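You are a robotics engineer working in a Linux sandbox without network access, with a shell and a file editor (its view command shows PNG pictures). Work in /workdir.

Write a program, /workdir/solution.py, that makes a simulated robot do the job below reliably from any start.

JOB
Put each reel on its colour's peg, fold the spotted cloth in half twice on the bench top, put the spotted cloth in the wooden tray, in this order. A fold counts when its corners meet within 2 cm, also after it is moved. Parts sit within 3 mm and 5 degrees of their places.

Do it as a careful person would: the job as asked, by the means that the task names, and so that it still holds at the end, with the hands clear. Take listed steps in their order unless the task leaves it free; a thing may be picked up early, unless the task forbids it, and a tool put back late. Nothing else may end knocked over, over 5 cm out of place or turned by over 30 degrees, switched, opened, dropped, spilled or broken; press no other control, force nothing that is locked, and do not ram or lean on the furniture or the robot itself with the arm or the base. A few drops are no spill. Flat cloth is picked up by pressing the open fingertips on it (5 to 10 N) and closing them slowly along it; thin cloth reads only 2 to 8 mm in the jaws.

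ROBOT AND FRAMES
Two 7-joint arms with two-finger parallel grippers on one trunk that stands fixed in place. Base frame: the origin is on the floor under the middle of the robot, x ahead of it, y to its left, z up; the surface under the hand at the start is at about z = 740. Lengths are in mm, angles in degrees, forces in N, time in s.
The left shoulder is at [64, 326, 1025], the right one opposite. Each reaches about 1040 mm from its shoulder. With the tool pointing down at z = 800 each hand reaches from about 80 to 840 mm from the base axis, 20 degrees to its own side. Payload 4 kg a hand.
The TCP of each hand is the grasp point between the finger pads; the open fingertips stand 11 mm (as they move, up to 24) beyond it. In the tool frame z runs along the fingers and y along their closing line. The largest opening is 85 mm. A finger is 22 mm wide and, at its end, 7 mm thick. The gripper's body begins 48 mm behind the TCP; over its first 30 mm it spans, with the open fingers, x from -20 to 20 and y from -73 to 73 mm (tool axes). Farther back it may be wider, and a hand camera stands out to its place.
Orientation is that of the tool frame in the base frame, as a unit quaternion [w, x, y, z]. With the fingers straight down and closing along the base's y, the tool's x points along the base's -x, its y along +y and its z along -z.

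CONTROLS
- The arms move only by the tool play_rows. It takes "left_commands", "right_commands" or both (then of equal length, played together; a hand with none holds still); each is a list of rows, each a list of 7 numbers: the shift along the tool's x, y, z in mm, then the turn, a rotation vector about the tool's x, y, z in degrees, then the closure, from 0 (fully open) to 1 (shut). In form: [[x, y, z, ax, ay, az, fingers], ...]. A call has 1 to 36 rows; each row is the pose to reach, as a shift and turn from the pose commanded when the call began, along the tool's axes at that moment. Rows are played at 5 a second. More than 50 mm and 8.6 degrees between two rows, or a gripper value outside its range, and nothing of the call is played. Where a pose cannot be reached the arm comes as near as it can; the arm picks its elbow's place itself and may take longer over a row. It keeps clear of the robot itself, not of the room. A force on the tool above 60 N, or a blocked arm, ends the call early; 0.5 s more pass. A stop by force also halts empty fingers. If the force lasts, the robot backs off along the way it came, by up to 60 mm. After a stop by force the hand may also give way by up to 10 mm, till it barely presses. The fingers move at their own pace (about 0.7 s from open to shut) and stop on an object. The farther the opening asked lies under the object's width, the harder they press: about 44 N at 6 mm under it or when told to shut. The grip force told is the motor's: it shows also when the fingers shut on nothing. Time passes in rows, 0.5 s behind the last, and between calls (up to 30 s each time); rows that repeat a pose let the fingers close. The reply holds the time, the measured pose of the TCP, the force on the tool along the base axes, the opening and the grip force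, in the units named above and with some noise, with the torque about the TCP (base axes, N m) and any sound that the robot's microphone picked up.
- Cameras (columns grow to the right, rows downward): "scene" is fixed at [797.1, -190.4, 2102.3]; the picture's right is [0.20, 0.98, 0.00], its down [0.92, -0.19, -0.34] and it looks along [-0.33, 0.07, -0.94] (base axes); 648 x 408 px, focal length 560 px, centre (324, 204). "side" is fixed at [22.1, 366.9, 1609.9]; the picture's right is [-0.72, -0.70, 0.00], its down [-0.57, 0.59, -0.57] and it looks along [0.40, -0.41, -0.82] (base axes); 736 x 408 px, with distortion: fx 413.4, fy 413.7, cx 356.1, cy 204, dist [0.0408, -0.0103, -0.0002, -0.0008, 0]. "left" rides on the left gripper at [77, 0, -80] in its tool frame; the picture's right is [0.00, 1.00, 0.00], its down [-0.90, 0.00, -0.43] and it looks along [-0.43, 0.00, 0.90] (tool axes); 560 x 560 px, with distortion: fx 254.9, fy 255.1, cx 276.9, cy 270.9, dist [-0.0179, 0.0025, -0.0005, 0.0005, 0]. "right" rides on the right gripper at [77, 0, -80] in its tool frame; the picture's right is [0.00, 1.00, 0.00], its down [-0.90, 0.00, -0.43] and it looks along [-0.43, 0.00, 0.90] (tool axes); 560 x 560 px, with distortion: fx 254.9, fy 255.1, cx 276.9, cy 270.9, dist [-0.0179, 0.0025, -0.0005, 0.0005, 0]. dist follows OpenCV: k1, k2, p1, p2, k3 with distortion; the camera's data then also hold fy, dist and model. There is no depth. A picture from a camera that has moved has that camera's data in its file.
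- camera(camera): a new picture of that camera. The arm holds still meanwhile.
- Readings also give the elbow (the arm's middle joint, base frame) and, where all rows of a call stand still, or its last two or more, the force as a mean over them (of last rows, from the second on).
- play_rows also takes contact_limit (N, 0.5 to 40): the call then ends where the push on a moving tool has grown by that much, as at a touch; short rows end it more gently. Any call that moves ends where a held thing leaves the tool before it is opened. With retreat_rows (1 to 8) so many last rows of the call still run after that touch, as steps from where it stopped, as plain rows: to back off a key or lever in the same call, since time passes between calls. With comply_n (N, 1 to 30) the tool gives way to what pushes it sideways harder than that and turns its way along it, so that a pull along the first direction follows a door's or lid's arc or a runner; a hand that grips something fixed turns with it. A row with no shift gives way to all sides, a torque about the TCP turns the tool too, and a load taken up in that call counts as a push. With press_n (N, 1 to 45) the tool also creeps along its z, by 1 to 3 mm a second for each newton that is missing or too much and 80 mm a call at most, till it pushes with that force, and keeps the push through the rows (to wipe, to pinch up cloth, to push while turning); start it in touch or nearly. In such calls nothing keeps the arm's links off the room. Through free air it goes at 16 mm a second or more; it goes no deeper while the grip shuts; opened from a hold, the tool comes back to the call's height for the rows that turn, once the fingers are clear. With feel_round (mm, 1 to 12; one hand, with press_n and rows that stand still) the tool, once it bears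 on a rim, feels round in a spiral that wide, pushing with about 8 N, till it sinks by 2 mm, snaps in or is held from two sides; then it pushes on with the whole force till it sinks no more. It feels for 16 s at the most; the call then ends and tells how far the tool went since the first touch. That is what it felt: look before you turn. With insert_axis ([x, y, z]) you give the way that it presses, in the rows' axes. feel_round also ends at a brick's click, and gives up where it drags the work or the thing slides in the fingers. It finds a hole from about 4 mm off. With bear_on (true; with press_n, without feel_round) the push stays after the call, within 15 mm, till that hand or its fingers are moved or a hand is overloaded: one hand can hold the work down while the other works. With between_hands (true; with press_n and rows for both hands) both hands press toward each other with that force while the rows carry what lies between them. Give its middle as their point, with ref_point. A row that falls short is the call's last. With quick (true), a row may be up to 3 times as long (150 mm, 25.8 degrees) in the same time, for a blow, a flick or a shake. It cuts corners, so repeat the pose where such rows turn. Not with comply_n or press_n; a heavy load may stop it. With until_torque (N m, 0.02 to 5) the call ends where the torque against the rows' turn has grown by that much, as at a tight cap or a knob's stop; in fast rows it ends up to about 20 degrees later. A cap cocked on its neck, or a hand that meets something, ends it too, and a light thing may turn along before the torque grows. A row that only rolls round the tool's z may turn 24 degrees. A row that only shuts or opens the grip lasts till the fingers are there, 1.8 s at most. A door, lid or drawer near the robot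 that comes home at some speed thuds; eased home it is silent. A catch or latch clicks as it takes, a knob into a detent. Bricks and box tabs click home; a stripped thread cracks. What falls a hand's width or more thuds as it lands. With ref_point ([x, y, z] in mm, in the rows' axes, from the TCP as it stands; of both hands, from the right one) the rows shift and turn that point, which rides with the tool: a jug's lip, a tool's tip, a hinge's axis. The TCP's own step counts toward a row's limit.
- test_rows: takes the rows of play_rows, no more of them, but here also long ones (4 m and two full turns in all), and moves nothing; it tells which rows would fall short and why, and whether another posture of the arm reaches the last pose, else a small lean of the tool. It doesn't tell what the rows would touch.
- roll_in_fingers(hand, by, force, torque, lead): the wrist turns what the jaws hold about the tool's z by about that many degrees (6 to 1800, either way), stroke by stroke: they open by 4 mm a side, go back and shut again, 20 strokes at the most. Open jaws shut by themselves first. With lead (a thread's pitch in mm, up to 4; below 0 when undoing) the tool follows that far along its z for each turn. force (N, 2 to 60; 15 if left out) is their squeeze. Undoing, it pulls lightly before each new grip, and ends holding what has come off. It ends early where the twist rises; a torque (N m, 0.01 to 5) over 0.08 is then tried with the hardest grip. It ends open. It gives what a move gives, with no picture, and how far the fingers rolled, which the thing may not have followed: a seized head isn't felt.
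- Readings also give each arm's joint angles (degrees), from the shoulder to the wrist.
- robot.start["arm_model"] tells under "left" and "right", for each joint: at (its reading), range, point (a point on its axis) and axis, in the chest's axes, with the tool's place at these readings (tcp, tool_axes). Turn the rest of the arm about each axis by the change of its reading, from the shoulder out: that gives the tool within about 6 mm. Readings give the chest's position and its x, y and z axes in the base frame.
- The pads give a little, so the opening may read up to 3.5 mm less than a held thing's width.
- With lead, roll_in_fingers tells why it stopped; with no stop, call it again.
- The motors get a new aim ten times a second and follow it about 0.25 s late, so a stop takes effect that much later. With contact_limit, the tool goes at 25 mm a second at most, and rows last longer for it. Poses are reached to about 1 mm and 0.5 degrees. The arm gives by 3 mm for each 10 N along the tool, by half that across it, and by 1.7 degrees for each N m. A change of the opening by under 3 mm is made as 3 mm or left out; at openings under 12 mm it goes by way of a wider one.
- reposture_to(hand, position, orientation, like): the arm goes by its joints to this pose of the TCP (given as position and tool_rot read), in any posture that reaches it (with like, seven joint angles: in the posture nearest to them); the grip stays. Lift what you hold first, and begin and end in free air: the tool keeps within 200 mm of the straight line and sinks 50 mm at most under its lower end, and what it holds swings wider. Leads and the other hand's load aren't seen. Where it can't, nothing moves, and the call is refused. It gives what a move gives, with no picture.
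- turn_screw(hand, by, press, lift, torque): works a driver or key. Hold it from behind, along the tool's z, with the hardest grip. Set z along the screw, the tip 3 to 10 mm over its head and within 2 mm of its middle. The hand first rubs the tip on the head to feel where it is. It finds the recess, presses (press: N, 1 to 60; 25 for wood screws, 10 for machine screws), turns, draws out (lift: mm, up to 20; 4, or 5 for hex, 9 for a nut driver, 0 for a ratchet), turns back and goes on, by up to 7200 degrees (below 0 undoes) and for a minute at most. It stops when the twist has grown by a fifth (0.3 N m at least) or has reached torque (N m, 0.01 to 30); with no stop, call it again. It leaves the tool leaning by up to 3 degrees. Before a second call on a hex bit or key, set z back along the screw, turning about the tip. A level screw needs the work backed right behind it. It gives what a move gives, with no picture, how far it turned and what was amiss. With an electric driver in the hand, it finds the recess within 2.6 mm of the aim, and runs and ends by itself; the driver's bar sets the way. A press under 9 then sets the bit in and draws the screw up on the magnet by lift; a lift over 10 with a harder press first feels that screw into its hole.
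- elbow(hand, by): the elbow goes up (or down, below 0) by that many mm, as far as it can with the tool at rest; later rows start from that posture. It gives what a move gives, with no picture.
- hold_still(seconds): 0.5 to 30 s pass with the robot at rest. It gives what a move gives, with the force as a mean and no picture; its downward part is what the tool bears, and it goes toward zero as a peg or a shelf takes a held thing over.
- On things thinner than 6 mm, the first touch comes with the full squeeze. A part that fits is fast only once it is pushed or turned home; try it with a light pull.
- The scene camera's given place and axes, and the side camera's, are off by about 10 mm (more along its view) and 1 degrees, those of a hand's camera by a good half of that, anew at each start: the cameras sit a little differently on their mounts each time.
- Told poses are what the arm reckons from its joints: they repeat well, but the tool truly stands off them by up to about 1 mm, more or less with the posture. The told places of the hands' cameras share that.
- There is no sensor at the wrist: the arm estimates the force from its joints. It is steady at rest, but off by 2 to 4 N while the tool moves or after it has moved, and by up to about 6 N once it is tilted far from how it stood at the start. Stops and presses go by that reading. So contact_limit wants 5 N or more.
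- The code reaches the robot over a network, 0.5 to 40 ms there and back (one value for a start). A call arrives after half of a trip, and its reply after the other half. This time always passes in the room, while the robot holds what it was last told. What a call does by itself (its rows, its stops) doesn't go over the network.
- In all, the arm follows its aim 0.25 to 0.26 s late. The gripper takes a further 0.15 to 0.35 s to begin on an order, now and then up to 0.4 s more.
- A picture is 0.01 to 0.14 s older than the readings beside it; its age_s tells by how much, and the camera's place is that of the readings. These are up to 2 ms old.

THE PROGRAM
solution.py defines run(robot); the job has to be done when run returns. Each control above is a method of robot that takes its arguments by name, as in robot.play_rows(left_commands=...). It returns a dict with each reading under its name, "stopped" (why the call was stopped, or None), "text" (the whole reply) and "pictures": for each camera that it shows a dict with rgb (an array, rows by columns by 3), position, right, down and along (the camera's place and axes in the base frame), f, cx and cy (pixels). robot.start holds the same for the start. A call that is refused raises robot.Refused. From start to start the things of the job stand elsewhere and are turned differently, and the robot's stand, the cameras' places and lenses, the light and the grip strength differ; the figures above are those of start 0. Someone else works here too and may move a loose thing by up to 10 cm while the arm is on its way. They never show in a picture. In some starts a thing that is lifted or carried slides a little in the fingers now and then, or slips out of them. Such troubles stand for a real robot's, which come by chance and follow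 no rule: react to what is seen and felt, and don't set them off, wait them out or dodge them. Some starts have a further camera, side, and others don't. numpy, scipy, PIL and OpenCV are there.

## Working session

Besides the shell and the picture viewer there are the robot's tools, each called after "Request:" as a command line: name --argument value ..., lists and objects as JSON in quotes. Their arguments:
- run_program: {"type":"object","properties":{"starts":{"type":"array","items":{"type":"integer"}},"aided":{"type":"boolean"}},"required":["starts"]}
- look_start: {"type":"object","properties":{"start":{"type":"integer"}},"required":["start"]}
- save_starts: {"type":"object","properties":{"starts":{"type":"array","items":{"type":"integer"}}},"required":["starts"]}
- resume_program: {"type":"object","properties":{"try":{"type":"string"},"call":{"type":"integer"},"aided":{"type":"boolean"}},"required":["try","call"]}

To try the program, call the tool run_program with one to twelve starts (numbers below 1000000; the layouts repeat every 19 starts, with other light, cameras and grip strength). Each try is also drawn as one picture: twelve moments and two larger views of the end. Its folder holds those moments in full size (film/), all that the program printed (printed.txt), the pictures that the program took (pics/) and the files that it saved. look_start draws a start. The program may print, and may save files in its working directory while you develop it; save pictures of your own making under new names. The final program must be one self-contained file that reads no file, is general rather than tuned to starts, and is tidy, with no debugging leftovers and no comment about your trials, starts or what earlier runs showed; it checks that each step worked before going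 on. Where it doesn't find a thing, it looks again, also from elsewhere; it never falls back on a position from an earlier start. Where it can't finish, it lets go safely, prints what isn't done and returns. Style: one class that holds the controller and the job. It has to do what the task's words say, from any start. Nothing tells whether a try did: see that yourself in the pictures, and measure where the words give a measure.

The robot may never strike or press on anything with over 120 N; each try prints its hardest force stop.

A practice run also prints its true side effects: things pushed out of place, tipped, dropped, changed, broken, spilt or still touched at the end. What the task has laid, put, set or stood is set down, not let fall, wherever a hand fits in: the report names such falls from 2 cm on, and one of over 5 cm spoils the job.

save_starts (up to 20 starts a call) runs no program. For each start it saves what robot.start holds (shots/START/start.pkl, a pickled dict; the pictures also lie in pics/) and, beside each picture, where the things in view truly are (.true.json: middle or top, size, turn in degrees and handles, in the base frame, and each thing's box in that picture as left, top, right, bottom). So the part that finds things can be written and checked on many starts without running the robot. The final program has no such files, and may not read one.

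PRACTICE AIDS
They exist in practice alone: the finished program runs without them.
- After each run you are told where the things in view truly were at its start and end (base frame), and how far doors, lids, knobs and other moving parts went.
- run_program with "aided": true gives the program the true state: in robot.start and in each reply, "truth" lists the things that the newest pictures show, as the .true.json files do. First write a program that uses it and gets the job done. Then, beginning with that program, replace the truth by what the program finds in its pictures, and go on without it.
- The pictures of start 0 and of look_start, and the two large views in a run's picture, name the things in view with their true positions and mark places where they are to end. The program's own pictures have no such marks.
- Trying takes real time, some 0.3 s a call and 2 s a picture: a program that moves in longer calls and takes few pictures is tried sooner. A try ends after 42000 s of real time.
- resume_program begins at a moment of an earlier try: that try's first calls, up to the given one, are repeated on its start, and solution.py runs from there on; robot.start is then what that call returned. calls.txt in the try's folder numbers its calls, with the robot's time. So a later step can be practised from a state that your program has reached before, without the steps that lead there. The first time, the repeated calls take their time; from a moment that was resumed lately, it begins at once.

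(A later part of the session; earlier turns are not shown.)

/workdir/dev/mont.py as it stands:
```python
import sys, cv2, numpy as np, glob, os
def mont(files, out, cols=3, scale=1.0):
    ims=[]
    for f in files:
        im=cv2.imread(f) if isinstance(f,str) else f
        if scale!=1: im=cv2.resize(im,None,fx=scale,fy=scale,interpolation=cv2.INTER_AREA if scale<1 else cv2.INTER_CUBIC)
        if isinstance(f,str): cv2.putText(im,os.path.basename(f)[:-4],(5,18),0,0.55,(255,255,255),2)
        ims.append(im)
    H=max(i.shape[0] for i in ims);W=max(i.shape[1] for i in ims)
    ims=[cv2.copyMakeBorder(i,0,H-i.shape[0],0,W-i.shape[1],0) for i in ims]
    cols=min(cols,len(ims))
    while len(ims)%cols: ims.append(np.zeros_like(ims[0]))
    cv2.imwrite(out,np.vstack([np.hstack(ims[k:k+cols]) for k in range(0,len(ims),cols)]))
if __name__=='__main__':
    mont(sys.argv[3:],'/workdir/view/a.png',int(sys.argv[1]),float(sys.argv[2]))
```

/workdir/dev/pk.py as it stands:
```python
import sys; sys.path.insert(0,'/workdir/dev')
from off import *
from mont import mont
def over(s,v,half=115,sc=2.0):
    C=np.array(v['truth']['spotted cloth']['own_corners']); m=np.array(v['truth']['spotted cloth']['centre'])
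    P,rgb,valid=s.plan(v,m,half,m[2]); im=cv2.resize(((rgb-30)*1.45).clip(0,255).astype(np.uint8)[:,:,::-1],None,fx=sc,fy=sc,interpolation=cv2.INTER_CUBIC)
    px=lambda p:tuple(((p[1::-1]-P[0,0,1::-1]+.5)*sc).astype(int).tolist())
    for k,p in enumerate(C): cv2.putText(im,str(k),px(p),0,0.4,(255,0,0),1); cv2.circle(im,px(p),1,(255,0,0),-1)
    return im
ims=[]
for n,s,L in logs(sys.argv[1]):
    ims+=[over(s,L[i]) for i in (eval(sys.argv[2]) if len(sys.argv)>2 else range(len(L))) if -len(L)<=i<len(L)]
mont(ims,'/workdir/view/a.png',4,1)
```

Request:
run_program --starts '[0,1,2,3,4,5,6,7,8,10]' --aided true

```text
start 0: the program ran to its end; ended at 190 s after 105 calls; force stops 0; side effects: none; picture: runs/057_start0/film.png
truly, at the start (base frame, mm): red waxed thread reel middle [431.0, 271.0, 769.0], turned -25.0 degrees; yellow waxed thread reel middle [553.0, 245.0, 769.0], turned -90.0 degrees; blue waxed thread reel middle [354.0, 322.0, 754.0], turned 174.0 degrees; green waxed thread reel middle [299.0, 238.0, 769.0], turned -101.0 degrees; black waxed thread reel middle [426.0, 216.0, 769.0], turned -104.0 degrees; spotted cloth middle [501.0, -94.0, 741.0], its own corners [[370.0, 112.0, 741.0], [327.0, -248.0, 741.0], [624.0, -292.0, 741.0], [667.0, 68.0, 742.0]], 100% lying open; bench top top [635.0, -155.0, 740.0], turned -90.0 degrees; sewing tray top [391.0, -423.0, 745.0], turned -95.0 degrees; reel board middle [435.0, 200.0, 747.0], turned -90.0 degrees; reel stand middle [435.0, 160.0, 771.0], turned -90.0 degrees; wooden tray middle [391.0, -423.0, 752.0], turned -95.0 degrees
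truly, at the end (base frame, mm): red waxed thread reel middle [431.0, 271.0, 769.0], turned -25.0 degrees; yellow waxed thread reel middle [553.0, 245.0, 769.0], turned -90.0 degrees; blue waxed thread reel middle [354.0, 322.0, 754.0], turned 174.0 degrees; green waxed thread reel middle [299.0, 238.0, 769.0], turned -101.0 degrees; black waxed thread reel middle [426.0, 216.0, 769.0], turned -104.0 degrees; spotted cloth middle [394.0, -419.0, 749.0], its own corners [[303.0, -344.0, 746.0], [319.0, -335.0, 748.0], [322.0, -335.0, 749.0], [322.0, -342.0, 753.0]], 27% lying open; bench top top [635.0, -155.0, 740.0], turned -90.0 degrees; sewing tray top [391.0, -423.0, 745.0], turned -95.0 degrees; wooden tray middle [391.0, -423.0, 752.0], turned -95.0 degrees; teal t-shirt middle [629.0, -646.0, 772.0], its own corners (two of the hem, then the upper outer ends) [[541.0, -654.0, 742.0], [614.0, -641.0, 741.0], [674.0, -744.0, 741.0], [570.0, -570.0, 741.0]], the middle of its top edge [716.0, -669.0, 742.0], 21% lying open; reel board middle [435.0, 200.0, 747.0], turned -90.0 degrees; reel stand middle [435.0, 160.0, 771.0], turned -90.0 degrees
{TI:14} F1 [[-6,7],[-6,0]] w 2.0 2.8 hang G29 [[-10,13],[2,-1],[10,-8]] h175 
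F2 G25 [[-10,15],[2,-2],[1,-7]] h20 w 3.2 mid G22 [[-11,15],[1,-2],[-6,-6]] h50 
TR G21 [[-10,15],[0,-3],[-7,-4]] h23 [8,5,-16]

start 1: the program ran to its end; ended at 138 s after 80 calls; force stops 0; side effects: cover cloth is still touched; picture: runs/057_start1/film.png
truly, at the start (base frame, mm): red waxed thread reel middle [313.0, 4.0, 754.0], turned -89.0 degrees; yellow waxed thread reel middle [478.0, 118.0, 769.0], turned -160.0 degrees; blue waxed thread reel middle [329.0, 127.0, 760.0], turned -171.0 degrees; green waxed thread reel middle [423.0, 154.0, 764.0], turned 129.0 degrees; black waxed thread reel middle [534.0, 74.0, 769.0], turned -113.0 degrees; spotted cloth middle [568.0, -244.0, 741.0], its own corners [[479.0, -20.0, 757.0], [368.0, -361.0, 741.0], [650.0, -462.0, 741.0], [761.0, -118.0, 742.0]], 100% lying open; bench top top [685.0, -305.0, 740.0], turned -90.0 degrees; sewing tray top [491.0, -572.0, 745.0], turned -90.0 degrees; reel stand middle [485.0, 10.0, 771.0], turned -90.0 degrees; reel board middle [485.0, 50.0, 747.0], turned -90.0 degrees; wooden tray middle [491.0, -572.0, 752.0], turned -90.0 degrees
truly, at the end (base frame, mm): red waxed thread reel middle [313.0, 4.0, 754.0], turned -89.0 degrees; yellow waxed thread reel middle [478.0, 118.0, 769.0], turned -160.0 degrees; blue waxed thread reel middle [329.0, 127.0, 760.0], turned -171.0 degrees; green waxed thread reel middle [423.0, 154.0, 764.0], turned 129.0 degrees; black waxed thread reel middle [534.0, 74.0, 769.0], turned -113.0 degrees; spotted cloth middle [596.0, -269.0, 809.0], its own corners [[550.0, -299.0, 742.0], [553.0, -290.0, 741.0], [604.0, -219.0, 741.0], [598.0, -224.0, 743.0]], 12% lying open; bench top top [685.0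, -305.0, 740.0], turned -90.0 degrees; sewing tray top [491.0, -572.0, 745.0], turned -90.0 degrees; reel stand middle [485.0, 10.0, 771.0], turned -90.0 degrees; reel board middle [485.0, 50.0, 747.0], turned -90.0 degrees; wooden tray middle [491.0, -572.0, 752.0], turned -90.0 degrees
{TI:20} F1 [[-9,6],[-8,0]] w 0.0 2.4 hang G123 [[-10,-3],[110,22],[101,24]] h171 TROUBLE a move ended early (out of reach)

start 2: the program ran to its end; ended at 142 s after 82 calls; force stops 0; side effects: cover cloth is still touched; picture: runs/057_start2/film.png
truly, at the start (base frame, mm): red waxed thread reel middle [485.0, 145.0, 769.0], turned -90.0 degrees; yellow waxed thread reel middle [603.0, 145.0, 769.0], turned -90.0 degrees; blue waxed thread reel middle [363.0, 168.0, 769.0], turned 83.0 degrees; green waxed thread reel middle [375.0, 111.0, 769.0], turned -101.0 degrees; black waxed thread reel middle [437.0, 156.0, 769.0], turned -53.0 degrees; spotted cloth middle [536.0, -180.0, 741.0], its own corners [[422.0, 33.0, 756.0], [350.0, -319.0, 741.0], [641.0, -385.0, 741.0], [714.0, -32.0, 742.0]], 100% lying open; bench top top [685.0, -255.0, 740.0], turned -90.0 degrees; sewing tray top [494.0, -509.0, 745.0], turned -94.0 degrees; reel stand middle [485.0, 60.0, 771.0], turned -90.0 degrees; reel board middle [485.0, 100.0, 747.0], turned -90.0 degrees; wooden tray middle [494.0, -509.0, 752.0], turned -94.0 degrees
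truly, at the end (base frame, mm): red waxed thread reel middle [485.0, 145.0, 769.0], turned -90.0 degrees; yellow waxed thread reel middle [603.0, 145.0, 769.0], turned -90.0 degrees; blue waxed thread reel middle [363.0, 168.0, 769.0], turned 83.0 degrees; green waxed thread reel middle [375.0, 111.0, 769.0], turned -101.0 degrees; black waxed thread reel middle [437.0, 156.0, 769.0], turned -53.0 degrees; spotted cloth middle [659.0, -126.0, 838.0], its own corners [[639.0, -29.0, 766.0], [646.0, -41.0, 764.0], [663.0, -44.0, 765.0], [673.0, -45.0, 773.0]], 8% lying open; bench top top [685.0, -255.0, 740.0], turned -90.0 degrees; sewing tray top [494.0, -509.0, 745.0], turned -94.0 degrees; reel stand middle [485.0, 60.0, 771.0], turned -90.0 degrees; reel board middle [485.0, 100.0, 747.0], turned -90.0 degrees; wooden tray middle [494.0, -509.0, 752.0], turned -94.0 degrees
{TI:28} F1 [[-7,6],[-5,0]] w 2.5 3.2 hang G25 [[-7,12],[9,-3],[12,-1]] h174 TROUBLE a move ended early (out of reach)

start 3: the program ran to its end; ended at 185 s after 105 calls; force stops 0; side effects: none; picture: runs/057_start3/film.png
truly, at the start (base frame, mm): red waxed thread reel middle [385.0, 145.0, 769.0], turned -90.0 degrees; yellow waxed thread reel middle [543.0, 57.0, 760.0], turned -76.0 degrees; blue waxed thread reel middle [217.0, 138.0, 754.0], turned -93.0 degrees; green waxed thread reel middle [313.0, 200.0, 760.0], turned -44.0 degrees; black waxed thread reel middle [444.0, 145.0, 769.0], turned -90.0 degrees; spotted cloth middle [462.0, -204.0, 741.0], its own corners [[321.0, -5.0, 741.0], [295.0, -366.0, 741.0], [594.0, -396.0, 741.0], [620.0, -35.0, 742.0]], 100% lying open; bench top top [585.0, -255.0, 740.0], turned -90.0 degrees; sewing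 tray top [384.0, -513.0, 745.0], turned -85.0 degrees; reel stand middle [385.0, 60.0, 771.0], turned -90.0 degrees; reel board middle [385.0, 100.0, 747.0], turned -90.0 degrees; wooden tray middle [384.0, -513.0, 752.0], turned -85.0 degrees
truly, at the end (base frame, mm): red waxed thread reel middle [385.0, 145.0, 769.0], turned -90.0 degrees; yellow waxed thread reel middle [543.0, 57.0, 760.0], turned -76.0 degrees; blue waxed thread reel middle [217.0, 138.0, 754.0], turned -93.0 degrees; green waxed thread reel middle [313.0, 200.0, 760.0], turned -44.0 degrees; black waxed thread reel middle [444.0, 145.0, 769.0], turned -90.0 degrees; spotted cloth middle [387.0, -110.0, 744.0], its own corners [[436.0, -4.0, 741.0], [449.0, -19.0, 742.0], [451.0, -15.0, 743.0], [451.0, -24.0, 747.0]], 27% lying open; bench top top [585.0, -255.0, 740.0], turned -90.0 degrees; sewing tray top [384.0, -513.0, 745.0], turned -85.0 degrees; wooden tray middle [384.0, -513.0, 752.0], turned -85.0 degrees; teal t-shirt middle [579.0, -746.0, 772.0], its own corners (two of the hem, then the upper outer ends) [[492.0, -753.0, 742.0], [564.0, -741.0, 741.0], [624.0, -844.0, 741.0], [520.0, -670.0, 741.0]], the middle of its top edge [666.0, -769.0, 742.0], 21% lying open; reel board middle [385.0, 100.0, 747.0], turned -90.0 degrees; reel stand middle [385.0, 60.0, 771.0], turned -90.0 degrees
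{RIN:25,RT:35,TI:14,TO:4} F1 [[-7,6],[-8,0]] w 1.9 2.2 hang G30 [[-11,9],[1,-3],[8,-14]] h172 
F2 G28 [[-12,15],[2,3],[4,-7]] h23 w 0.0 mid G26 [[16,12],[4,-2],[-5,-2]] h22 
TR G26 [[16,12],[4,-2],[-5,-2]] h22 [6,405,-21]

start 4: the program ran to its end; ended at 165 s after 85 calls; force stops 0; side effects: cover cloth is still touched; picture: runs/057_start4/film.png
truly, at the start (base frame, mm): red waxed thread reel middle [382.0, 173.0, 769.0], turned 170.0 degrees; yellow waxed thread reel middle [562.0, 138.0, 754.0], turned 91.0 degrees; blue waxed thread reel middle [313.0, 222.0, 754.0], turned 1.0 degrees; green waxed thread reel middle [332.0, 139.0, 769.0], turned 77.0 degrees; black waxed thread reel middle [225.0, 161.0, 760.0], turned 166.0 degrees; spotted cloth middle [420.0, -163.0, 741.0], its own corners [[348.0, 64.0, 750.0], [211.0, -265.0, 741.0], [485.0, -387.0, 741.0], [620.0, -51.0, 742.0]], 100% lying open; bench top top [585.0, -255.0, 740.0], turned -90.0 degrees; sewing tray top [351.0, -516.0, 745.0], turned -89.0 degrees; reel stand middle [385.0, 56.0, 775.0], turned -89.0 degrees; reel board middle [385.0, 100.0, 747.0], turned -90.0 degrees
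truly, at the end (base frame, mm): red waxed thread reel middle [380.0, 177.0, 769.0], turned 171.0 degrees; yellow waxed thread reel middle [562.0, 138.0, 754.0], turned 91.0 degrees; blue waxed thread reel middle [313.0, 222.0, 754.0], turned 1.0 degrees; green waxed thread reel middle [330.0, 142.0, 769.0], turned 78.0 degrees; black waxed thread reel middle [225.0, 161.0, 760.0], turned 166.0 degrees; spotted cloth middle [418.0, -51.0, 852.0], its own corners [[265.0, -13.0, 766.0], [268.0, -37.0, 770.0], [560.0, -71.0, 766.0], [559.0, -64.0, 767.0]], 9% lying open; bench top top [585.0, -255.0, 740.0], turned -90.0 degrees; sewing tray top [351.0, -516.0, 745.0], turned -89.0 degrees; reel stand middle [386.0, 64.0, 771.0], turned -89.0 degrees; reel board middle [385.0, 104.0, 747.0], turned -89.0 degrees
{RB:-8,RIN:25,RT:35,TI:20,TO:20} TROUBLE a move ended early (out of reach)

start 5: the program ran to its end; ended at 185 s after 106 calls; force stops 0; side effects: none; picture: runs/057_start5/film.png
truly, at the start (base frame, mm): red waxed thread reel middle [266.0, 134.0, 769.0], turned -95.0 degrees; yellow waxed thread reel middle [543.0, 94.0, 760.0], turned 155.0 degrees; blue waxed thread reel middle [252.0, 218.0, 755.0], turned -180.0 degrees; green waxed thread reel middle [361.0, 220.0, 754.0], turned -11.0 degrees; black waxed thread reel middle [444.0, 145.0, 769.0], turned -90.0 degrees; spotted cloth middle [450.0, -199.0, 741.0], its own corners [[318.0, 7.0, 741.0], [276.0, -354.0, 741.0], [573.0, -397.0, 741.0], [615.0, -37.0, 742.0]], 100% lying open; bench top top [585.0, -255.0, 740.0], turned -90.0 degrees; sewing tray top [329.0, -539.0, 745.0], turned -91.0 degrees; reel stand middle [385.0, 60.0, 771.0], turned -90.0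 degrees; reel board middle [385.0, 100.0, 747.0], turned -90.0 degrees; wooden tray middle [329.0, -539.0, 752.0], turned -91.0 degrees
truly, at the end (base frame, mm): red waxed thread reel middle [266.0, 134.0, 769.0], turned -95.0 degrees; yellow waxed thread reel middle [543.0, 94.0, 760.0], turned 155.0 degrees; blue waxed thread reel middle [252.0, 218.0, 755.0], turned -180.0 degrees; green waxed thread reel middle [361.0, 220.0, 754.0], turned -11.0 degrees; black waxed thread reel middle [444.0, 145.0, 769.0], turned -90.0 degrees; spotted cloth middle [339.0, -522.0, 751.0], its own corners [[275.0, -447.0, 746.0], [278.0, -433.0, 746.0], [256.0, -432.0, 746.0], [253.0, -453.0, 752.0]], 28% lying open; bench top top [585.0, -255.0, 740.0], turned -90.0 degrees; sewing tray top [329.0, -539.0, 745.0], turned -91.0 degrees; wooden tray middle [329.0, -539.0, 752.0], turned -91.0 degrees; teal t-shirt middle [579.0, -746.0, 772.0], its own corners (two of the hem, then the upper outer ends) [[492.0, -753.0, 742.0], [564.0, -741.0, 741.0], [624.0, -844.0, 741.0], [520.0, -670.0, 741.0]], the middle of its top edge [666.0, -769.0, 742.0], 21% lying open; reel board middle [385.0, 100.0, 747.0], turned -90.0 degrees; reel stand middle [385.0, 60.0, 771.0], turned -90.0 degrees
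{RB:-8,TI:20,TY:-40} F1 [[-7,6],[-8,0]] w 2.0 2.0 hang G45 [[-21,-10],[4,19],[10,18]] h177 
F2 G27 [[-15,-1],[0,22],[-12,19]] h29 w 2.0 mid G26 [[-15,3],[5,20],[-7,21]] h43 
TR G33 [[-14,3],[1,22],[-20,25]] h34 [13,18,-14]

start 6: the program ran to its end; ended at 184 s after 107 calls; force stops 0; side effects: none; picture: runs/057_start6/film.png
truly, at the start (base frame, mm): red waxed thread reel middle [439.0, 184.0, 769.0], turned -25.0 degrees; yellow waxed thread reel middle [553.0, 145.0, 769.0], turned -90.0 degrees; blue waxed thread reel middle [304.0, 109.0, 769.0], turned 94.0 degrees; green waxed thread reel middle [272.0, 217.0, 754.0], turned 14.0 degrees; black waxed thread reel middle [412.0, 125.0, 769.0], turned 111.0 degrees; spotted cloth middle [511.0, -200.0, 741.0], its own corners [[408.0, 19.0, 752.0], [318.0, -330.0, 741.0], [607.0, -412.0, 741.0], [696.0, -61.0, 742.0]], 100% lying open; bench top top [635.0, -255.0, 740.0], turned -90.0 degrees; sewing tray top [445.0, -515.0, 745.0], turned -90.0 degrees; reel board middle [435.0, 100.0, 747.0], turned -90.0 degrees; reel stand middle [435.0, 60.0, 771.0], turned -90.0 degrees; wooden tray middle [445.0, -515.0, 752.0], turned -90.0 degrees
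truly, at the end (base frame, mm): red waxed thread reel middle [439.0, 184.0, 769.0], turned -25.0 degrees; yellow waxed thread reel middle [553.0, 145.0, 769.0], turned -90.0 degrees; blue waxed thread reel middle [304.0, 109.0, 769.0], turned 94.0 degrees; green waxed thread reel middle [272.0, 217.0, 754.0], turned 14.0 degrees; black waxed thread reel middle [412.0, 125.0, 769.0], turned 111.0 degrees; spotted cloth middle [433.0, -503.0, 749.0], its own corners [[337.0, -450.0, 746.0], [349.0, -442.0, 748.0], [329.0, -444.0, 747.0], [333.0, -455.0, 752.0]], 28% lying open; bench top top [635.0, -255.0, 740.0], turned -90.0 degrees; sewing tray top [445.0, -515.0, 745.0], turned -90.0 degrees; wooden tray middle [445.0, -515.0, 752.0], turned -90.0 degrees; teal t-shirt middle [629.0, -746.0, 772.0], its own corners (two of the hem, then the upper outer ends) [[542.0, -753.0, 742.0], [614.0, -741.0, 741.0], [674.0, -844.0, 741.0], [570.0, -670.0, 741.0]], the middle of its top edge [716.0, -769.0, 742.0], 21% lying open; reel board middle [435.0, 100.0, 747.0], turned -90.0 degrees; reel stand middle [435.0, 60.0, 771.0], turned -90.0 degrees
{RB:-1,TI:20,TY:40} F1 [[-7,5],[-6,1]] w 2.4 3.2 hang G27 [[-6,13],[2,23],[17,20]] h170 
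F2 G23 [[-8,12],[3,23],[-1,21]] h20 w 6.9 mid G23 [[-10,13],[-1,23],[-10,19]] h45 
TR G21 [[-8,12],[-2,20],[-13,16]] h30 [-9,13,-16]

start 7: the program ran to its end; ended at 189 s after 106 calls; force stops 0; side effects: none; picture: runs/057_start7/film.png
truly, at the start (base frame, mm): red waxed thread reel middle [440.0, 265.0, 754.0], turned -6.0 degrees; yellow waxed thread reel middle [528.0, 189.0, 769.0], turned -165.0 degrees; blue waxed thread reel middle [279.0, 239.0, 760.0], turned 156.0 degrees; green waxed thread reel middle [380.0, 263.0, 754.0], turned 176.0 degrees; black waxed thread reel middle [426.0, 162.0, 769.0], turned 82.0 degrees; spotted cloth middle [489.0, -204.0, 744.0], its own corners [[398.0, 21.0, 741.0], [292.0, -326.0, 742.0], [571.0, -411.0, 746.0], [681.0, -77.0, 742.0]], 100% lying open; bench top top [635.0, -205.0, 740.0], turned -90.0 degrees; sewing tray top [470.0, -455.0, 745.0], turned -87.0 degrees; reel board middle [435.0, 150.0, 747.0], turned -90.0 degrees; reel stand middle [435.0, 110.0, 771.0], turned -90.0 degrees; wooden tray middle [470.0, -455.0, 752.0], turned -87.0 degrees
truly, at the end (base frame, mm): red waxed thread reel middle [440.0, 265.0, 754.0], turned -6.0 degrees; yellow waxed thread reel middle [528.0, 189.0, 769.0], turned -165.0 degrees; blue waxed thread reel middle [279.0, 239.0, 760.0], turned 156.0 degrees; green waxed thread reel middle [380.0, 263.0, 754.0], turned 176.0 degrees; black waxed thread reel middle [426.0, 162.0, 769.0], turned 82.0 degrees; spotted cloth middle [433.0, -74.0, 745.0], its own corners [[521.0, -11.0, 741.0], [514.0, 1.0, 742.0], [510.0, 11.0, 743.0], [503.0, 7.0, 748.0]], 27% lying open; bench top top [635.0, -205.0, 740.0], turned -90.0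 degrees; sewing tray top [470.0, -455.0, 745.0], turned -87.0 degrees; wooden tray middle [470.0, -455.0, 752.0], turned -87.0 degrees; teal t-shirt middle [629.0, -696.0, 772.0], its own corners (two of the hem, then the upper outer ends) [[542.0, -703.0, 742.0], [614.0, -691.0, 741.0], [674.0, -794.0, 741.0], [570.0, -620.0, 741.0]], the middle of its top edge [716.0, -719.0, 742.0], 21% lying open; reel board middle [435.0, 150.0, 747.0], turned -90.0 degrees; reel stand middle [435.0, 110.0, 771.0], turned -90.0 degrees
{RB:-1,RW:75,TI:10} F1 [[-6,6],[-6,-1]] w 2.2 6.5 hang G36 [[-9,-11],[0,8],[18,-3]] h188 
F2 G26 [[7,-12],[-4,11],[-6,4]] h33 w 0.0 mid G26 [[-12,-6],[10,4],[6,11]] h30 
TR G26 [[-12,-6],[10,4],[6,11]] h30 [-34,384,-20]

start 8: the program ran to its end; ended at 186 s after 105 calls; force stops 0; side effects: none; picture: runs/057_start8/film.png
truly, at the start (base frame, mm): red waxed thread reel middle [442.0, 280.0, 769.0], turned 138.0 degrees; yellow waxed thread reel middle [602.0, 228.0, 754.0], turned -92.0 degrees; blue waxed thread reel middle [255.0, 270.0, 754.0], turned 96.0 degrees; green waxed thread reel middle [343.0, 266.0, 769.0], turned -67.0 degrees; black waxed thread reel middle [520.0, 238.0, 769.0], turned -38.0 degrees; spotted cloth middle [524.0, -117.0, 741.0], its own corners [[456.0, 114.0, 748.0], [314.0, -217.0, 742.0], [590.0, -321.0, 772.0], [728.0, -9.0, 742.0]], 100% lying open; bench top top [635.0, -155.0, 740.0], turned -90.0 degrees; sewing tray top [436.0, -404.0, 745.0], turned -102.0 degrees; reel board middle [435.0, 200.0, 747.0], turned -90.0 degrees; reel stand middle [435.0, 160.0, 771.0], turned -90.0 degrees; wooden tray middle [436.0, -404.0, 752.0], turned -102.0 degrees
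truly, at the end (base frame, mm): red waxed thread reel middle [442.0, 280.0, 769.0], turned 138.0 degrees; yellow waxed thread reel middle [602.0, 228.0, 754.0], turned -92.0 degrees; blue waxed thread reel middle [255.0, 270.0, 754.0], turned 96.0 degrees; green waxed thread reel middle [343.0, 266.0, 769.0], turned -67.0 degrees; black waxed thread reel middle [520.0, 238.0, 769.0], turned -38.0 degrees; spotted cloth middle [434.0, -387.0, 750.0], its own corners [[366.0, -307.0, 746.0], [377.0, -301.0, 747.0], [350.0, -293.0, 746.0], [370.0, -298.0, 752.0]], 29% lying open; bench top top [635.0, -155.0, 740.0], turned -90.0 degrees; sewing tray top [436.0, -404.0, 745.0], turned -102.0 degrees; wooden tray middle [436.0, -404.0, 752.0], turned -102.0 degrees; teal t-shirt middle [629.0, -646.0, 772.0], its own corners (two of the hem, then the upper outer ends) [[541.0, -654.0, 742.0], [614.0, -641.0, 741.0], [674.0, -744.0, 741.0], [570.0, -570.0, 741.0]], the middle of its top edge [716.0, -669.0, 742.0], 21% lying open; reel board middle [435.0, 200.0, 747.0], turned -90.0 degrees; reel stand middle [435.0, 160.0, 771.0], turned -90.0 degrees
{RB:-1,RIN:40,RT:40,TI:35} F1 [[-8,7],[-7,0]] w 1.9 2.7 hang G28 [[-9,9],[15,23],[16,11]] h171 
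F2 G27 [[-7,9],[3,27],[7,6]] h30 w 11.9 mid G27 [[-9,8],[-1,27],[6,6]] h46 
TR G28 [[-8,10],[2,28],[2,7]] h32 [-1,17,-15]

start 10: the program ran to its end; ended at 271 s after 146 calls; force stops 0; side effects: none; picture: runs/057_start10/film.png
truly, at the start (base frame, mm): red waxed thread reel middle [391.0, 276.0, 754.0], turned -5.0 degrees; yellow waxed thread reel middle [325.0, 230.0, 769.0], turned -177.0 degrees; blue waxed thread reel middle [235.0, 246.0, 760.0], turned 47.0 degrees; green waxed thread reel middle [544.0, 140.0, 760.0], turned -27.0 degrees; black waxed thread reel middle [471.0, 189.0, 769.0], turned -109.0 degrees; spotted cloth middle [441.0, -107.0, 741.0], its own corners [[332.0, 105.0, 754.0], [253.0, -240.0, 741.0], [543.0, -316.0, 741.0], [621.0, 38.0, 742.0]], 100% lying open; bench top top [585.0, -205.0, 740.0], turned -90.0 degrees; sewing tray top [332.0, -463.0, 745.0], turned -89.0 degrees; reel stand middle [384.0, 134.0, 769.0], turned 91.0 degrees; reel board middle [385.0, 150.0, 747.0], turned -90.0 degrees
truly, at the end (base frame, mm): red waxed thread reel middle [391.0, 276.0, 754.0], turned -5.0 degrees; yellow waxed thread reel middle [324.0, 230.0, 769.0], turned -177.0 degrees; blue waxed thread reel middle [234.0, 246.0, 760.0], turned 48.0 degrees; green waxed thread reel middle [544.0, 140.0, 760.0], turned -27.0 degrees; black waxed thread reel middle [471.0, 190.0, 769.0], turned -109.0 degrees; spotted cloth middle [399.0, -97.0, 749.0], its own corners [[455.0, 32.0, 741.0], [440.0, -196.0, 741.0], [458.0, -130.0, 741.0], [463.0, 32.0, 744.0]], 36% lying open; bench top top [585.0, -205.0, 740.0], turned -90.0 degrees; sewing tray top [332.0, -463.0, 745.0], turned -89.0 degrees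; wooden tray middle [332.0, -463.0, 752.0], turned -89.0 degrees; teal t-shirt middle [579.0, -696.0, 772.0], its own corners (two of the hem, then the upper outer ends) [[491.0, -704.0, 742.0], [564.0, -691.0, 741.0], [624.0, -794.0, 741.0], [520.0, -620.0, 741.0]], the middle of its top edge [666.0, -719.0, 742.0], 21% lying open; reel board middle [385.0, 151.0, 747.0], turned -90.0 degrees; reel stand middle [385.0, 111.0, 771.0], turned -90.0 degrees
{LROLL:-30,RROLL:-30,TI:20} F1 [[5,39],[7,7]] w 2.0 2.0 hang G169 [[69,153],[107,81],[67,136]] h172 
F2 G228 [[14,226],[18,66],[22,227]] h42 w 0.0 mid G229 [[228,-19],[66,-19],[228,-27]] h42 
TR G229 [[228,-19],[66,-19],[228,-27]] h42 [68,369,-16]
```

```bash
cd /workdir && for d in runs/0[0-5]*; do n=$(basename $d); echo "$n: $(head -c 150 $d/printed.txt | tr '\n' ' ' | cut -c1-110)"; done | awk -F'[_:]' '!s[$1]++' | head -60; ls runs/005* | head
```

```text
002_start10: 
004_start0: <class 'list'> [{'name': 'red waxed thread reel', 'centre': [431.0, 271.0, 769.0], 'size': [30.0, 30.0, 40.0],
005_start0: jump left [ 15.9  56.3 -30.   40.4  24.7  87.5  63.6] [16.0, 56.0, -28.9, 40.8, 23.6, 86.9, 63.8] None jump ri
006_start0: jump right [  7.3  50.8 -35.1  54.5  26.7  81.4 136.1] [7.6, 50.7, -34.5, 54.6, 26.6, 81.2, 136.4] None jump l
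007_start0: straight 1 corners [[342, -32, 743], [350, -40, 741], [650, -38, 741], [642, -34, 744]] top 761.0 open 0.5 [ 1
008_start0: [496.5 -89.8 740. ] corners [[341, -230, 752], [349, -235, 757], [649, -238, 753], [642, -229, 755]] top 935.0
009_start0: 15 -1 corners [[342, -93, 741], [349, -92, 743], [650, -95, 742], [642, -91, 741]] top 762.0 open 0.5 [  7. 30
010_start0: corners [[342, -84, 743], [350, -90, 741], [650, -87, 741], [643, -87, 744]] top 753.0 open 0.53 [ 10. 308. 30
011_start0: corners [[342, -84, 743], [350, -90, 741], [650, -87, 741], [643, -87, 744]] top 753.0 open 0.53 [ 10. 308. 30
012_start0: finger heights [15.9 -0.  -1.4] above left t 87.5 p [636.8 -97.  779.6] err [-0.2  0.  -0.1] [0.1 0.2 0.2] F [
013_start0: corners [[342, -84, 743], [350, -90, 741], [650, -87, 741], [643, -87, 744]] top 753.0 open 0.53 [ 10. 308. 30
014_start0: corners [[342, -84, 743], [350, -90, 741], [650, -87, 741], [643, -87, 744]] top 753.0 open 0.53 [ 10. 308. 30
015_start0: corners [[342, -84, 743], [350, -90, 741], [650, -87, 741], [643, -87, 744]] top 753.0 open 0.53 [ 10. 308. 30
016_start0: corners [[630, -37, 785], [665, -60, 777], [669, -56, 769], [673, -60, 788]] top 928.0 open 0.09 [43. 46. 10. 
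017_start0: corners [[342, -84, 743], [350, -90, 741], [650, -87, 741], [643, -87, 744]] top 753.0 open 0.53 [ 10. 308. 30
018_start0: corners [[342, -84, 743], [350, -90, 741], [650, -87, 741], [643, -87, 744]] top 753.0 open 0.53 [ 10. 308. 30
019_start0: corners [[342, -84, 743], [350, -90, 741], [650, -87, 741], [643, -87, 744]] top 753.0 open 0.53 [ 10. 308. 30
020_start0: jump right [  0.7  27.6 -44.6 120.9  28.8  42.5  26.1] [1.0, 27.6, -44.2, 120.7, 28.5, 42.6, 26.4] None shut r
021_start0: jump right [-13.2  24.4 -46.4 126.5  28.   39.7  82.1] [-13.7, 24.5, -46.8, 126.4, 28.0, 39.7, 82.2] None shut
022_start0: jump right [-14.9  31.  -47.1 117.1  32.   45.4 128.6] [-15.9, 31.5, -48.6, 117.1, 33.3, 45.9, 127.4] None shu
023_start1: (True, 'every row is in reach') (False, 'left hand would fall short: row 2, 3, 4 (row 2: joint 4 at its end (1
024_start0: 
025_start0: VARIANT {'P': 8, 'skew': 0.5, 'tilt': 35, 'inside': 4, 'W': 40, 'F': 7} flat [[370, 112, 741], [327, -248, 741
026_start0: cal 0.33 [-0.   3.5 11.6 -0.4 -0.   0. ] corners [[-4.8, 1.1], [-0.5, -0.5], [0.7, 2.1], [-3.5, 3.7]] 43.5 sta
027_start0: cal 0.34 [ 0.6  1.9 11.6 -0.1  0.2 -0.5] corners [[-2.3, 0.1], [-2.8, -0.2], [-1.6, 1.0], [-1.2, 1.3]] 46.6 st
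028_start0: survey [ 0.1 -0.   0.4] 0.81 0  bla [1.1 1.1] hand [0.5 0.1 1.5] 0 seat [-0.7  0. ] try 0 0.7 gre [-1.7  1.6] 
029_start10: survey [  1.3   0.8 -90.4] 0.62 0  gre [ 0.2 -0.1] Trying again: no room for the hand. survey [  1.3   0.7 -90
030_start10: 
031_start10: lean [  1.3   0.8 -90.3] [384.4 125.1 767.1] 0.62 [[384.0, 134.0, 769.0], [385.0, 150.0, 747.0]] [332.0, 105.0
032_start10: start [384.5 149.7 784.4 271.5  34.1  -0.2  22. ] 22.0 [-0.9, -0.1, 1.5] [0.4, -0.22, 0.1] None ([384.0, 134.0
033_start10: shut [384.6 149.8 784.4 271.5  34.1  -0.2   0. ] 6.8 [-0.7, 0.2, 1.6] None ([384.0, 134.0, 769.0], 90) [384.6 
034_start10: lean [  1.    1.2 -90.3] [384.7 125.6 767.1] 0.61 [[384.0, 134.0, 769.0], [385.0, 150.0, 747.0]] [332.0, 105.0
035_start0: tray [-4.9 -0.5] -0.2 0.62 ends [142.2 160.2] l [ 0.9 -0.3] 24 r [0.2 1. ] 46 2.0/2.4 2.0/2.4 2.0/2.4 2.0/2.4 
036_start0: VARIANT {} l [ 0.3 -0.9] 20 r [-1.   0.8] 44 2.4/2.4 2.4/2.4 2.4/2.4 2.4/2.4  F 1 [9, 7] t-b [[-6,6],[-6,0]] e
037_start0: {'FIRST_BIAS': 5} 2.0/2.4 2.4/2.4  F 1 [10, 8] t-b [[-7,7],[-7,1]] prot [4.4 8.1] 2.4/8.0 2.4/3.2  F 2 [19, 4,
038_start6: start 127.8 [(40.5, 0.3, 764.1, 4.1), (40.0, 0.7, 765.6, 7.5)] None shut 135.6 [(8.4, 3.9, 765.4, 9.2), (8.8, 
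039_start0: {'SECOND_TWIST': 1.5} 2.0/2.4 2.4/2.4  F 1 [10, 7] t-b [[-7,7],[-6,0]] prot [2.3 5.9] 2.4/3.2  F 2 [22, 9, 42,
040_start3: start t-b [[-3, 9, 2], [-7, 0, 3]] f-n [265, 4, 0] [3.3, 3.7] 60 t-b [[-2, 9, 2], [-7, -1, 3]] f-n [211, -2, 0
041_start0: 4 1.1 35 6 | 2.0/2.4  F 1 [10, 7] t-b [[-7,7],[-6,3]] e [-2.2  2.2] prot [4.3 6.9] 2.8/5.2 2.8/5.6  F 2 (36, 2
042_start3: start [[-1, 5], [0, -7], [-30, 3]] [459 -22] 22.0 15 [0.2, 0.6, -1.1] [[1, 6], [-1, -7], [-22, 11]] [508 -50] 
043_start3: start [[-1, 5], [0, -7], [-30, 3]] [459 -22] 22.0 pushed [[0, 6], [2, -7], [-29, 4]] [ 457 -134] 22.0 None Non
044_start3: start [[-1, 5], [0, -7], [-30, 3]] [459 -22] 22.0 11 1.7 [[-1, 5], [0, -7], [-30, 3]] [459 -22] 22.0 10 0.4 [[
045_start3: start [[-1, 5], [0, -7], [-30, 3]] [459 -22] 22.0 5.3 2.5 [[0, 6], [1, -7], [-29, 5]] [467 -24] 22.0 4.6 1.4 [
046_start3: start [[-12, 19], [1, -3], [-7, -2]] [462 -25] 30.0 side [[-11, 18], [1, -4], [-6, -3]] [ 463 -128] 30.0 press
047_start3: start [[-6, 6, 3], [0, 0, 1], [301, 2, 1], [294, 2, 4]] 85.1 85.1 pinched [[8, -2, 3], [12, -10, 1], [288, -3,
048_start3: {'left': array([ 411.6, -169.3,  740. ]), 'right': array([ 418.2, -336.9,  740. ])} pinched 268 [[-3,9,2],[265
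049_start3: low 212 [[-2,9,2],[210,-3,0],[203,-3,3]] [ 310 -163  741] 80 hang 38 [[-2,15,6],[1,-5,0],[32,-1,14]] [ 406 -16
050_start3: start 32 [[-1,5,-2],[0,-7,1],[-30,3,5]] [459 -22 743] 22 far finger lower by -1.4397321569330235 pressed 32 [[
051_start3: (45, 36, 17, 17, 25) 3.0 up [[-1,-4,43],[-14,-3,46]] after [[7,-3,6],[2,-9,13]] [-5,-6,7] [16,8,0] (45, 50, 23
052_start3: [ 547.1 -186.1  740. ] [ 548.  -324.1  740. ] pinched [[275,-162,3],[282,-168,1],[572,-186,1],[567,-186,3]] 0.
053_start3: [ 547.1 -186.1  740. ] [ 548.  -324.1  740. ] pinched [[276,-164,3],[284,-170,1],[566,-181,4],[559,-189,13]] 1
054_start3: (44, 10, 3, 30, -4, 12) (3.7, 3.7) up [[-32,-5,29],[-31,-4,44]] after [[-47,-5,0],[-3,-4,0]] [44,1,0] [21,1,0]
055_start3: left [[273,-154,3],[278,-162,1],[567,-173,6],[550,-170,10]] 1.5 0.0 [ 547.1 -186.1  740. ] [ 556.9 -308.1  740
056_start3: pinched 1.9 3.3 271 [[-9,5,1],[262,-3,0],[255,-3,3]] [ 287 -164  741] 29 hang 1.9 29 [[-15,11,-2],[4,-2,-1],[8
057_start0: {TI:14} F1 [[-6,7],[-6,0]] w 2.0 2.8 hang G29 [[-10,13],[2,-1],[10,-8]] h175  F2 G25 [[-10,15],[2,-2],[1,-7]] 
calls.txt
film
film.png
log.pkl
pics
printed.txt
solution.pyhead: cannot open 'runs/002_start10/printed.txt' for reading: No such file or directory
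head: cannot open 'runs/030_start10/printed.txt' for reading: No such file or directory
```

```bash
cd /workdir && python3 dev/pk.py '057_start[0368]' '(-3,-1)' 
```

```text
(no output)
```

View /workdir/view/a.png

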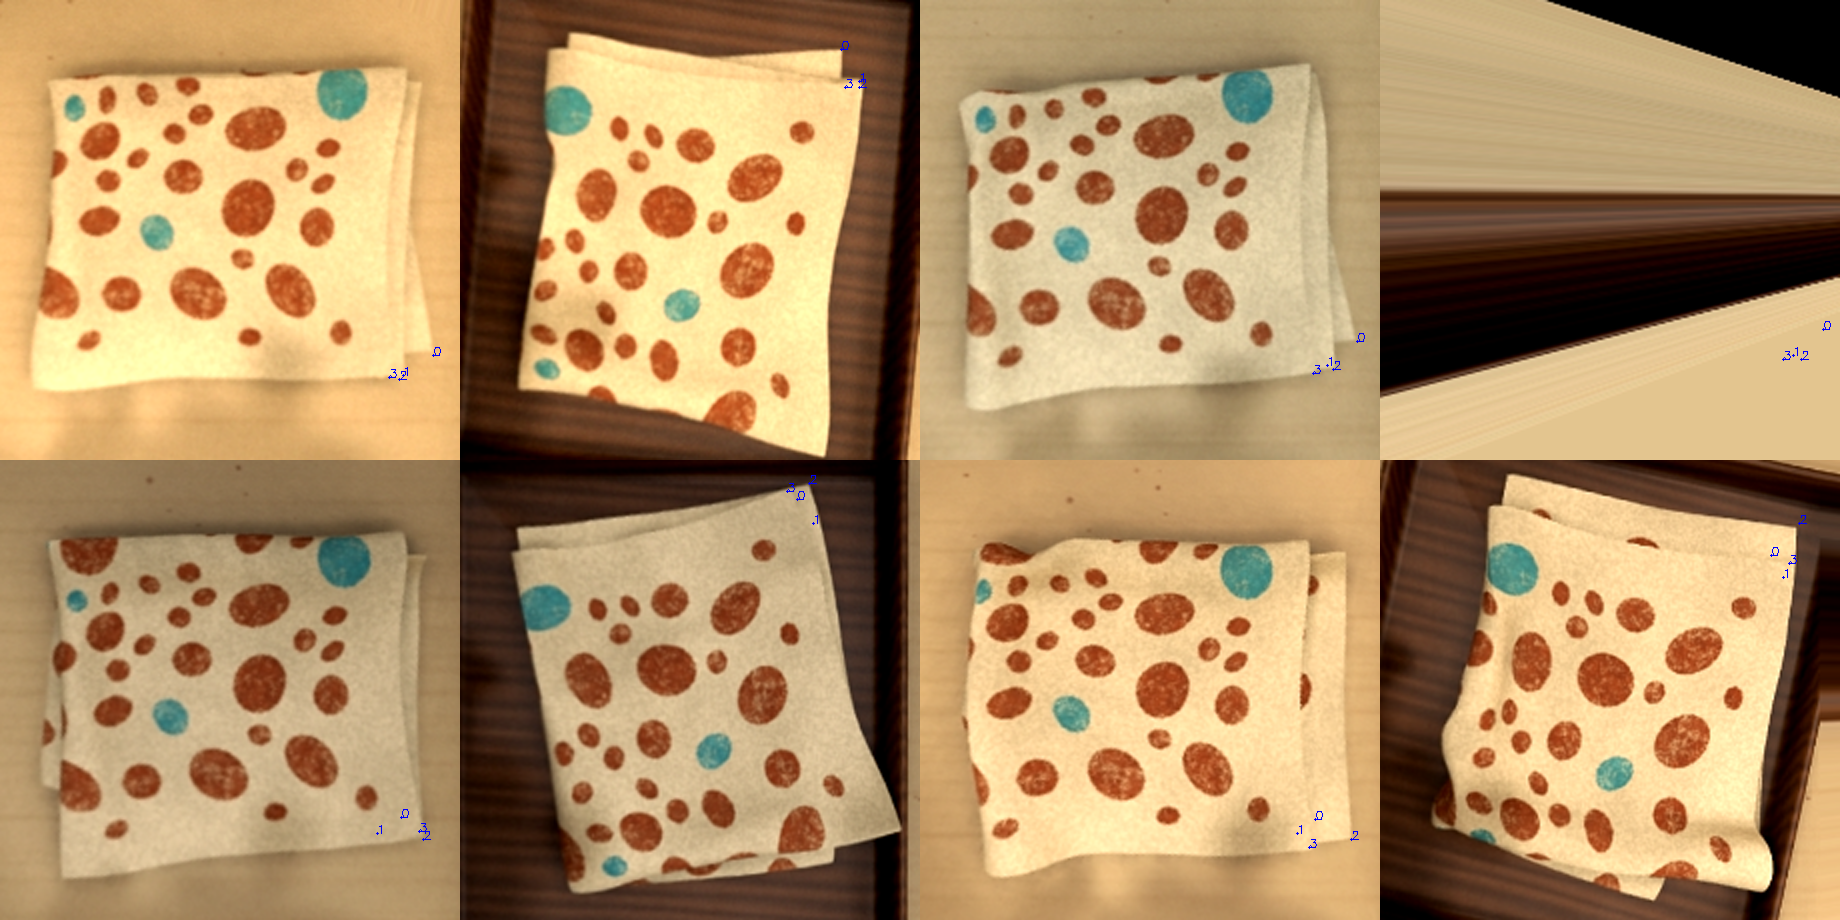

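```bash
cd /workdir && cat dev/x_s.py | cut -c1-260; cat runs/047*/printed.txt runs/048*/printed.txt | cut -c1-200; grep -l -i "flip\|classic" dev/*.py; for n in 012 013 014 015 017 018 019; do echo $n; tail -2 runs/${n}*/printed.txt | cut -c1-160; done
```

```text
P = dict(W=40, IN=19, T=22, RT=15)
def run(robot):
    s, st = setup(robot); globals().update(P)
    try:
        C, B = truth(s); ahead = unit(flat(C[2] - C[1])); left = across(ahead); yaw0 = bearing(ahead)
        def rep(tag): D, B = truth(s); print(tag, I(D - [0, 0, 740]), s.width('left'), s.width('right')); return D, B
        def L(p, yaw, w=0): return corner_pose(p, yaw + 45, -T, w)
        def R(p, yaw, w=0): return corner_pose(p, yaw - 225, RT, w)
        a = at_height(C[2] - (ahead + left) * IN, 740)
        s.go({'right': R(a - left * 200 + Z * 150, yaw0)})
        grab(s, {'left': L(a, yaw0, W)}); C, B = rep('left'); s.snap('left')
        b = at_height(max(B, key=lambda p: p @ (ahead - left)) - (ahead - left) * IN, 740); print(a, b)
        d = left * W / 2 * 0.707
        grab(s, {'right': R(b, yaw0, W)}, {'right': d}); b = b + d; rep('right'); s.snap('left')
        half = np.linalg.norm(a - b) / 2; m = (a + b) / 2; yaw0 = bearing(a - b) - 90; print(half, yaw0)
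        def both(m, yaw): return {'left': L(m + half * heading(yaw + 90), yaw), 'right': R(m - half * heading(yaw + 90), yaw)}
        def follow(way, **k): s.go({h: [both(*p)[h] for p in way] for h in HANDS}, **k)
        start = np.array([500, -45 - half, 740.])
        follow([(m + Z * 30, yaw0), (m + Z * 130 - X * 50 + Y * 40, yaw0), (start + Z * 315, 0)], step=20, settle=4); rep('hang'); s.snap('left'); s.snap('right')
    finally: s.dump()
start [[-6, 6, 3], [0, 0, 1], [301, 2, 1], [294, 2, 4]] 85.1 85.1
pinched [[8, -2, 3], [12, -10, 1], [288, -3, 0], [278, -2, 1]] 1.9 2.2
up [[9, 1, 3], [14, -9, 1], [258, -82, 1], [175, 3, 91]] 1.9 2.2
down [[13, -3, 10], [17, -10, 1], [161, -90, 9], [34, 2, 11]] 1.9 2.2
open [[11, 0, 3], [16, -10, 1], [164, -87, 10], [36, -10, 7]] 30.0 30.3
brushed [[11, 0, 3], [16, -9, 1], [162, -89, 15], [32, -9, 13]] 30.0 30.3
end [[11, 0, 3], [16, -9, 1], [162, -89, 15], [32, -9, 12]] 85.1 85.1
{'left': array([ 411.6, -169.3,  740. ]), 'right': array([ 418.2, -336.9,  740. ])}
pinched 268 [[-3,9,2],[265,4,0],[258,4,3]] [ 281 -170  741] 27
hang 37 [[-12,15,7],[2,-5,-1],[20,-4,10]] [ 409 -165  762] 173
hang2 46 [[-10,16,8],[1,-5,0],[32,-2,11]] [288 -22 766] 178
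laid 30 [[2,14,0],[4,-10,0],[29,0,0]] [467 -22 741] 30
end 30 [[2,14,0],[4,-9,0],[29,0,0]] [467 -22 741] 22
012
corners [[359, -59, 741], [350, -90, 741], [647, -83, 741], [372, -115, 744]] top 771.0 open 0.45 [ 32. 289. 297.  58.  33. 277.]
corners [[359, -59, 741], [350, -90, 741], [647, -83, 741], [372, -115, 744]] top 771.0 open 0.45 [ 32. 289. 297.  58.  33. 277.]
013
SHORT left 9 0 []
up [[0, 0, 0], [-1, 0, 0], [0, 0, 0], [1, 0, 0]] 28.8 [-1.2, 1.1, -2.1] 121.8
014
SHORT left 8 0 []
corners [[490, -93, 753], [445, -168, 741], [543, -161, 741], [520, -91, 771]] top 908.0 open 0.12 [ 88.  87.  98.  35. 112.  80.]
015
up left t 109.2 p [ 496.5 -104.7  929.6] err [ 0.2 -1.  -0.7] [0.5 0.1 0.2] F [0.0, 0.2, -1.2] w 3.6 gf 37.7
up right t 109.2 p [ 495.9 -244.2  930. ] err [-0.4 -0.9 -0.3] [ 0.2 -0.2 -0. ] F [1.0, -0.3, -1.9] w 8.0 gf 27.9
017
corners [[461, -39, 741], [477, -58, 741], [483, -53, 742], [467, -50, 747]] top 760.0 open 0.28 [25. 26.  8. 14. 14. 17.]
delta 32.0
018
corners [[467, -57, 741], [479, -73, 741], [476, -25, 741], [462, -25, 743]] top 765.0 open 0.3 [20. 33. 48. 32. 51. 14.]
delta 26.0
019
shut [[41, 7, -2], [28, 0, 0], [-23, -9, 0], [-28, -3, 0]] gather top/bot 69.0 51.0 0.0 5.6 [0.9, -0.3, -0.7] -0.9 106.4
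corners [[457, -140, 741], [455, -155, 741], [543, -188, 741], [526, -191, 742]] top 907.0 open 0.15 [15. 98. 94. 86. 80. 17.]
```

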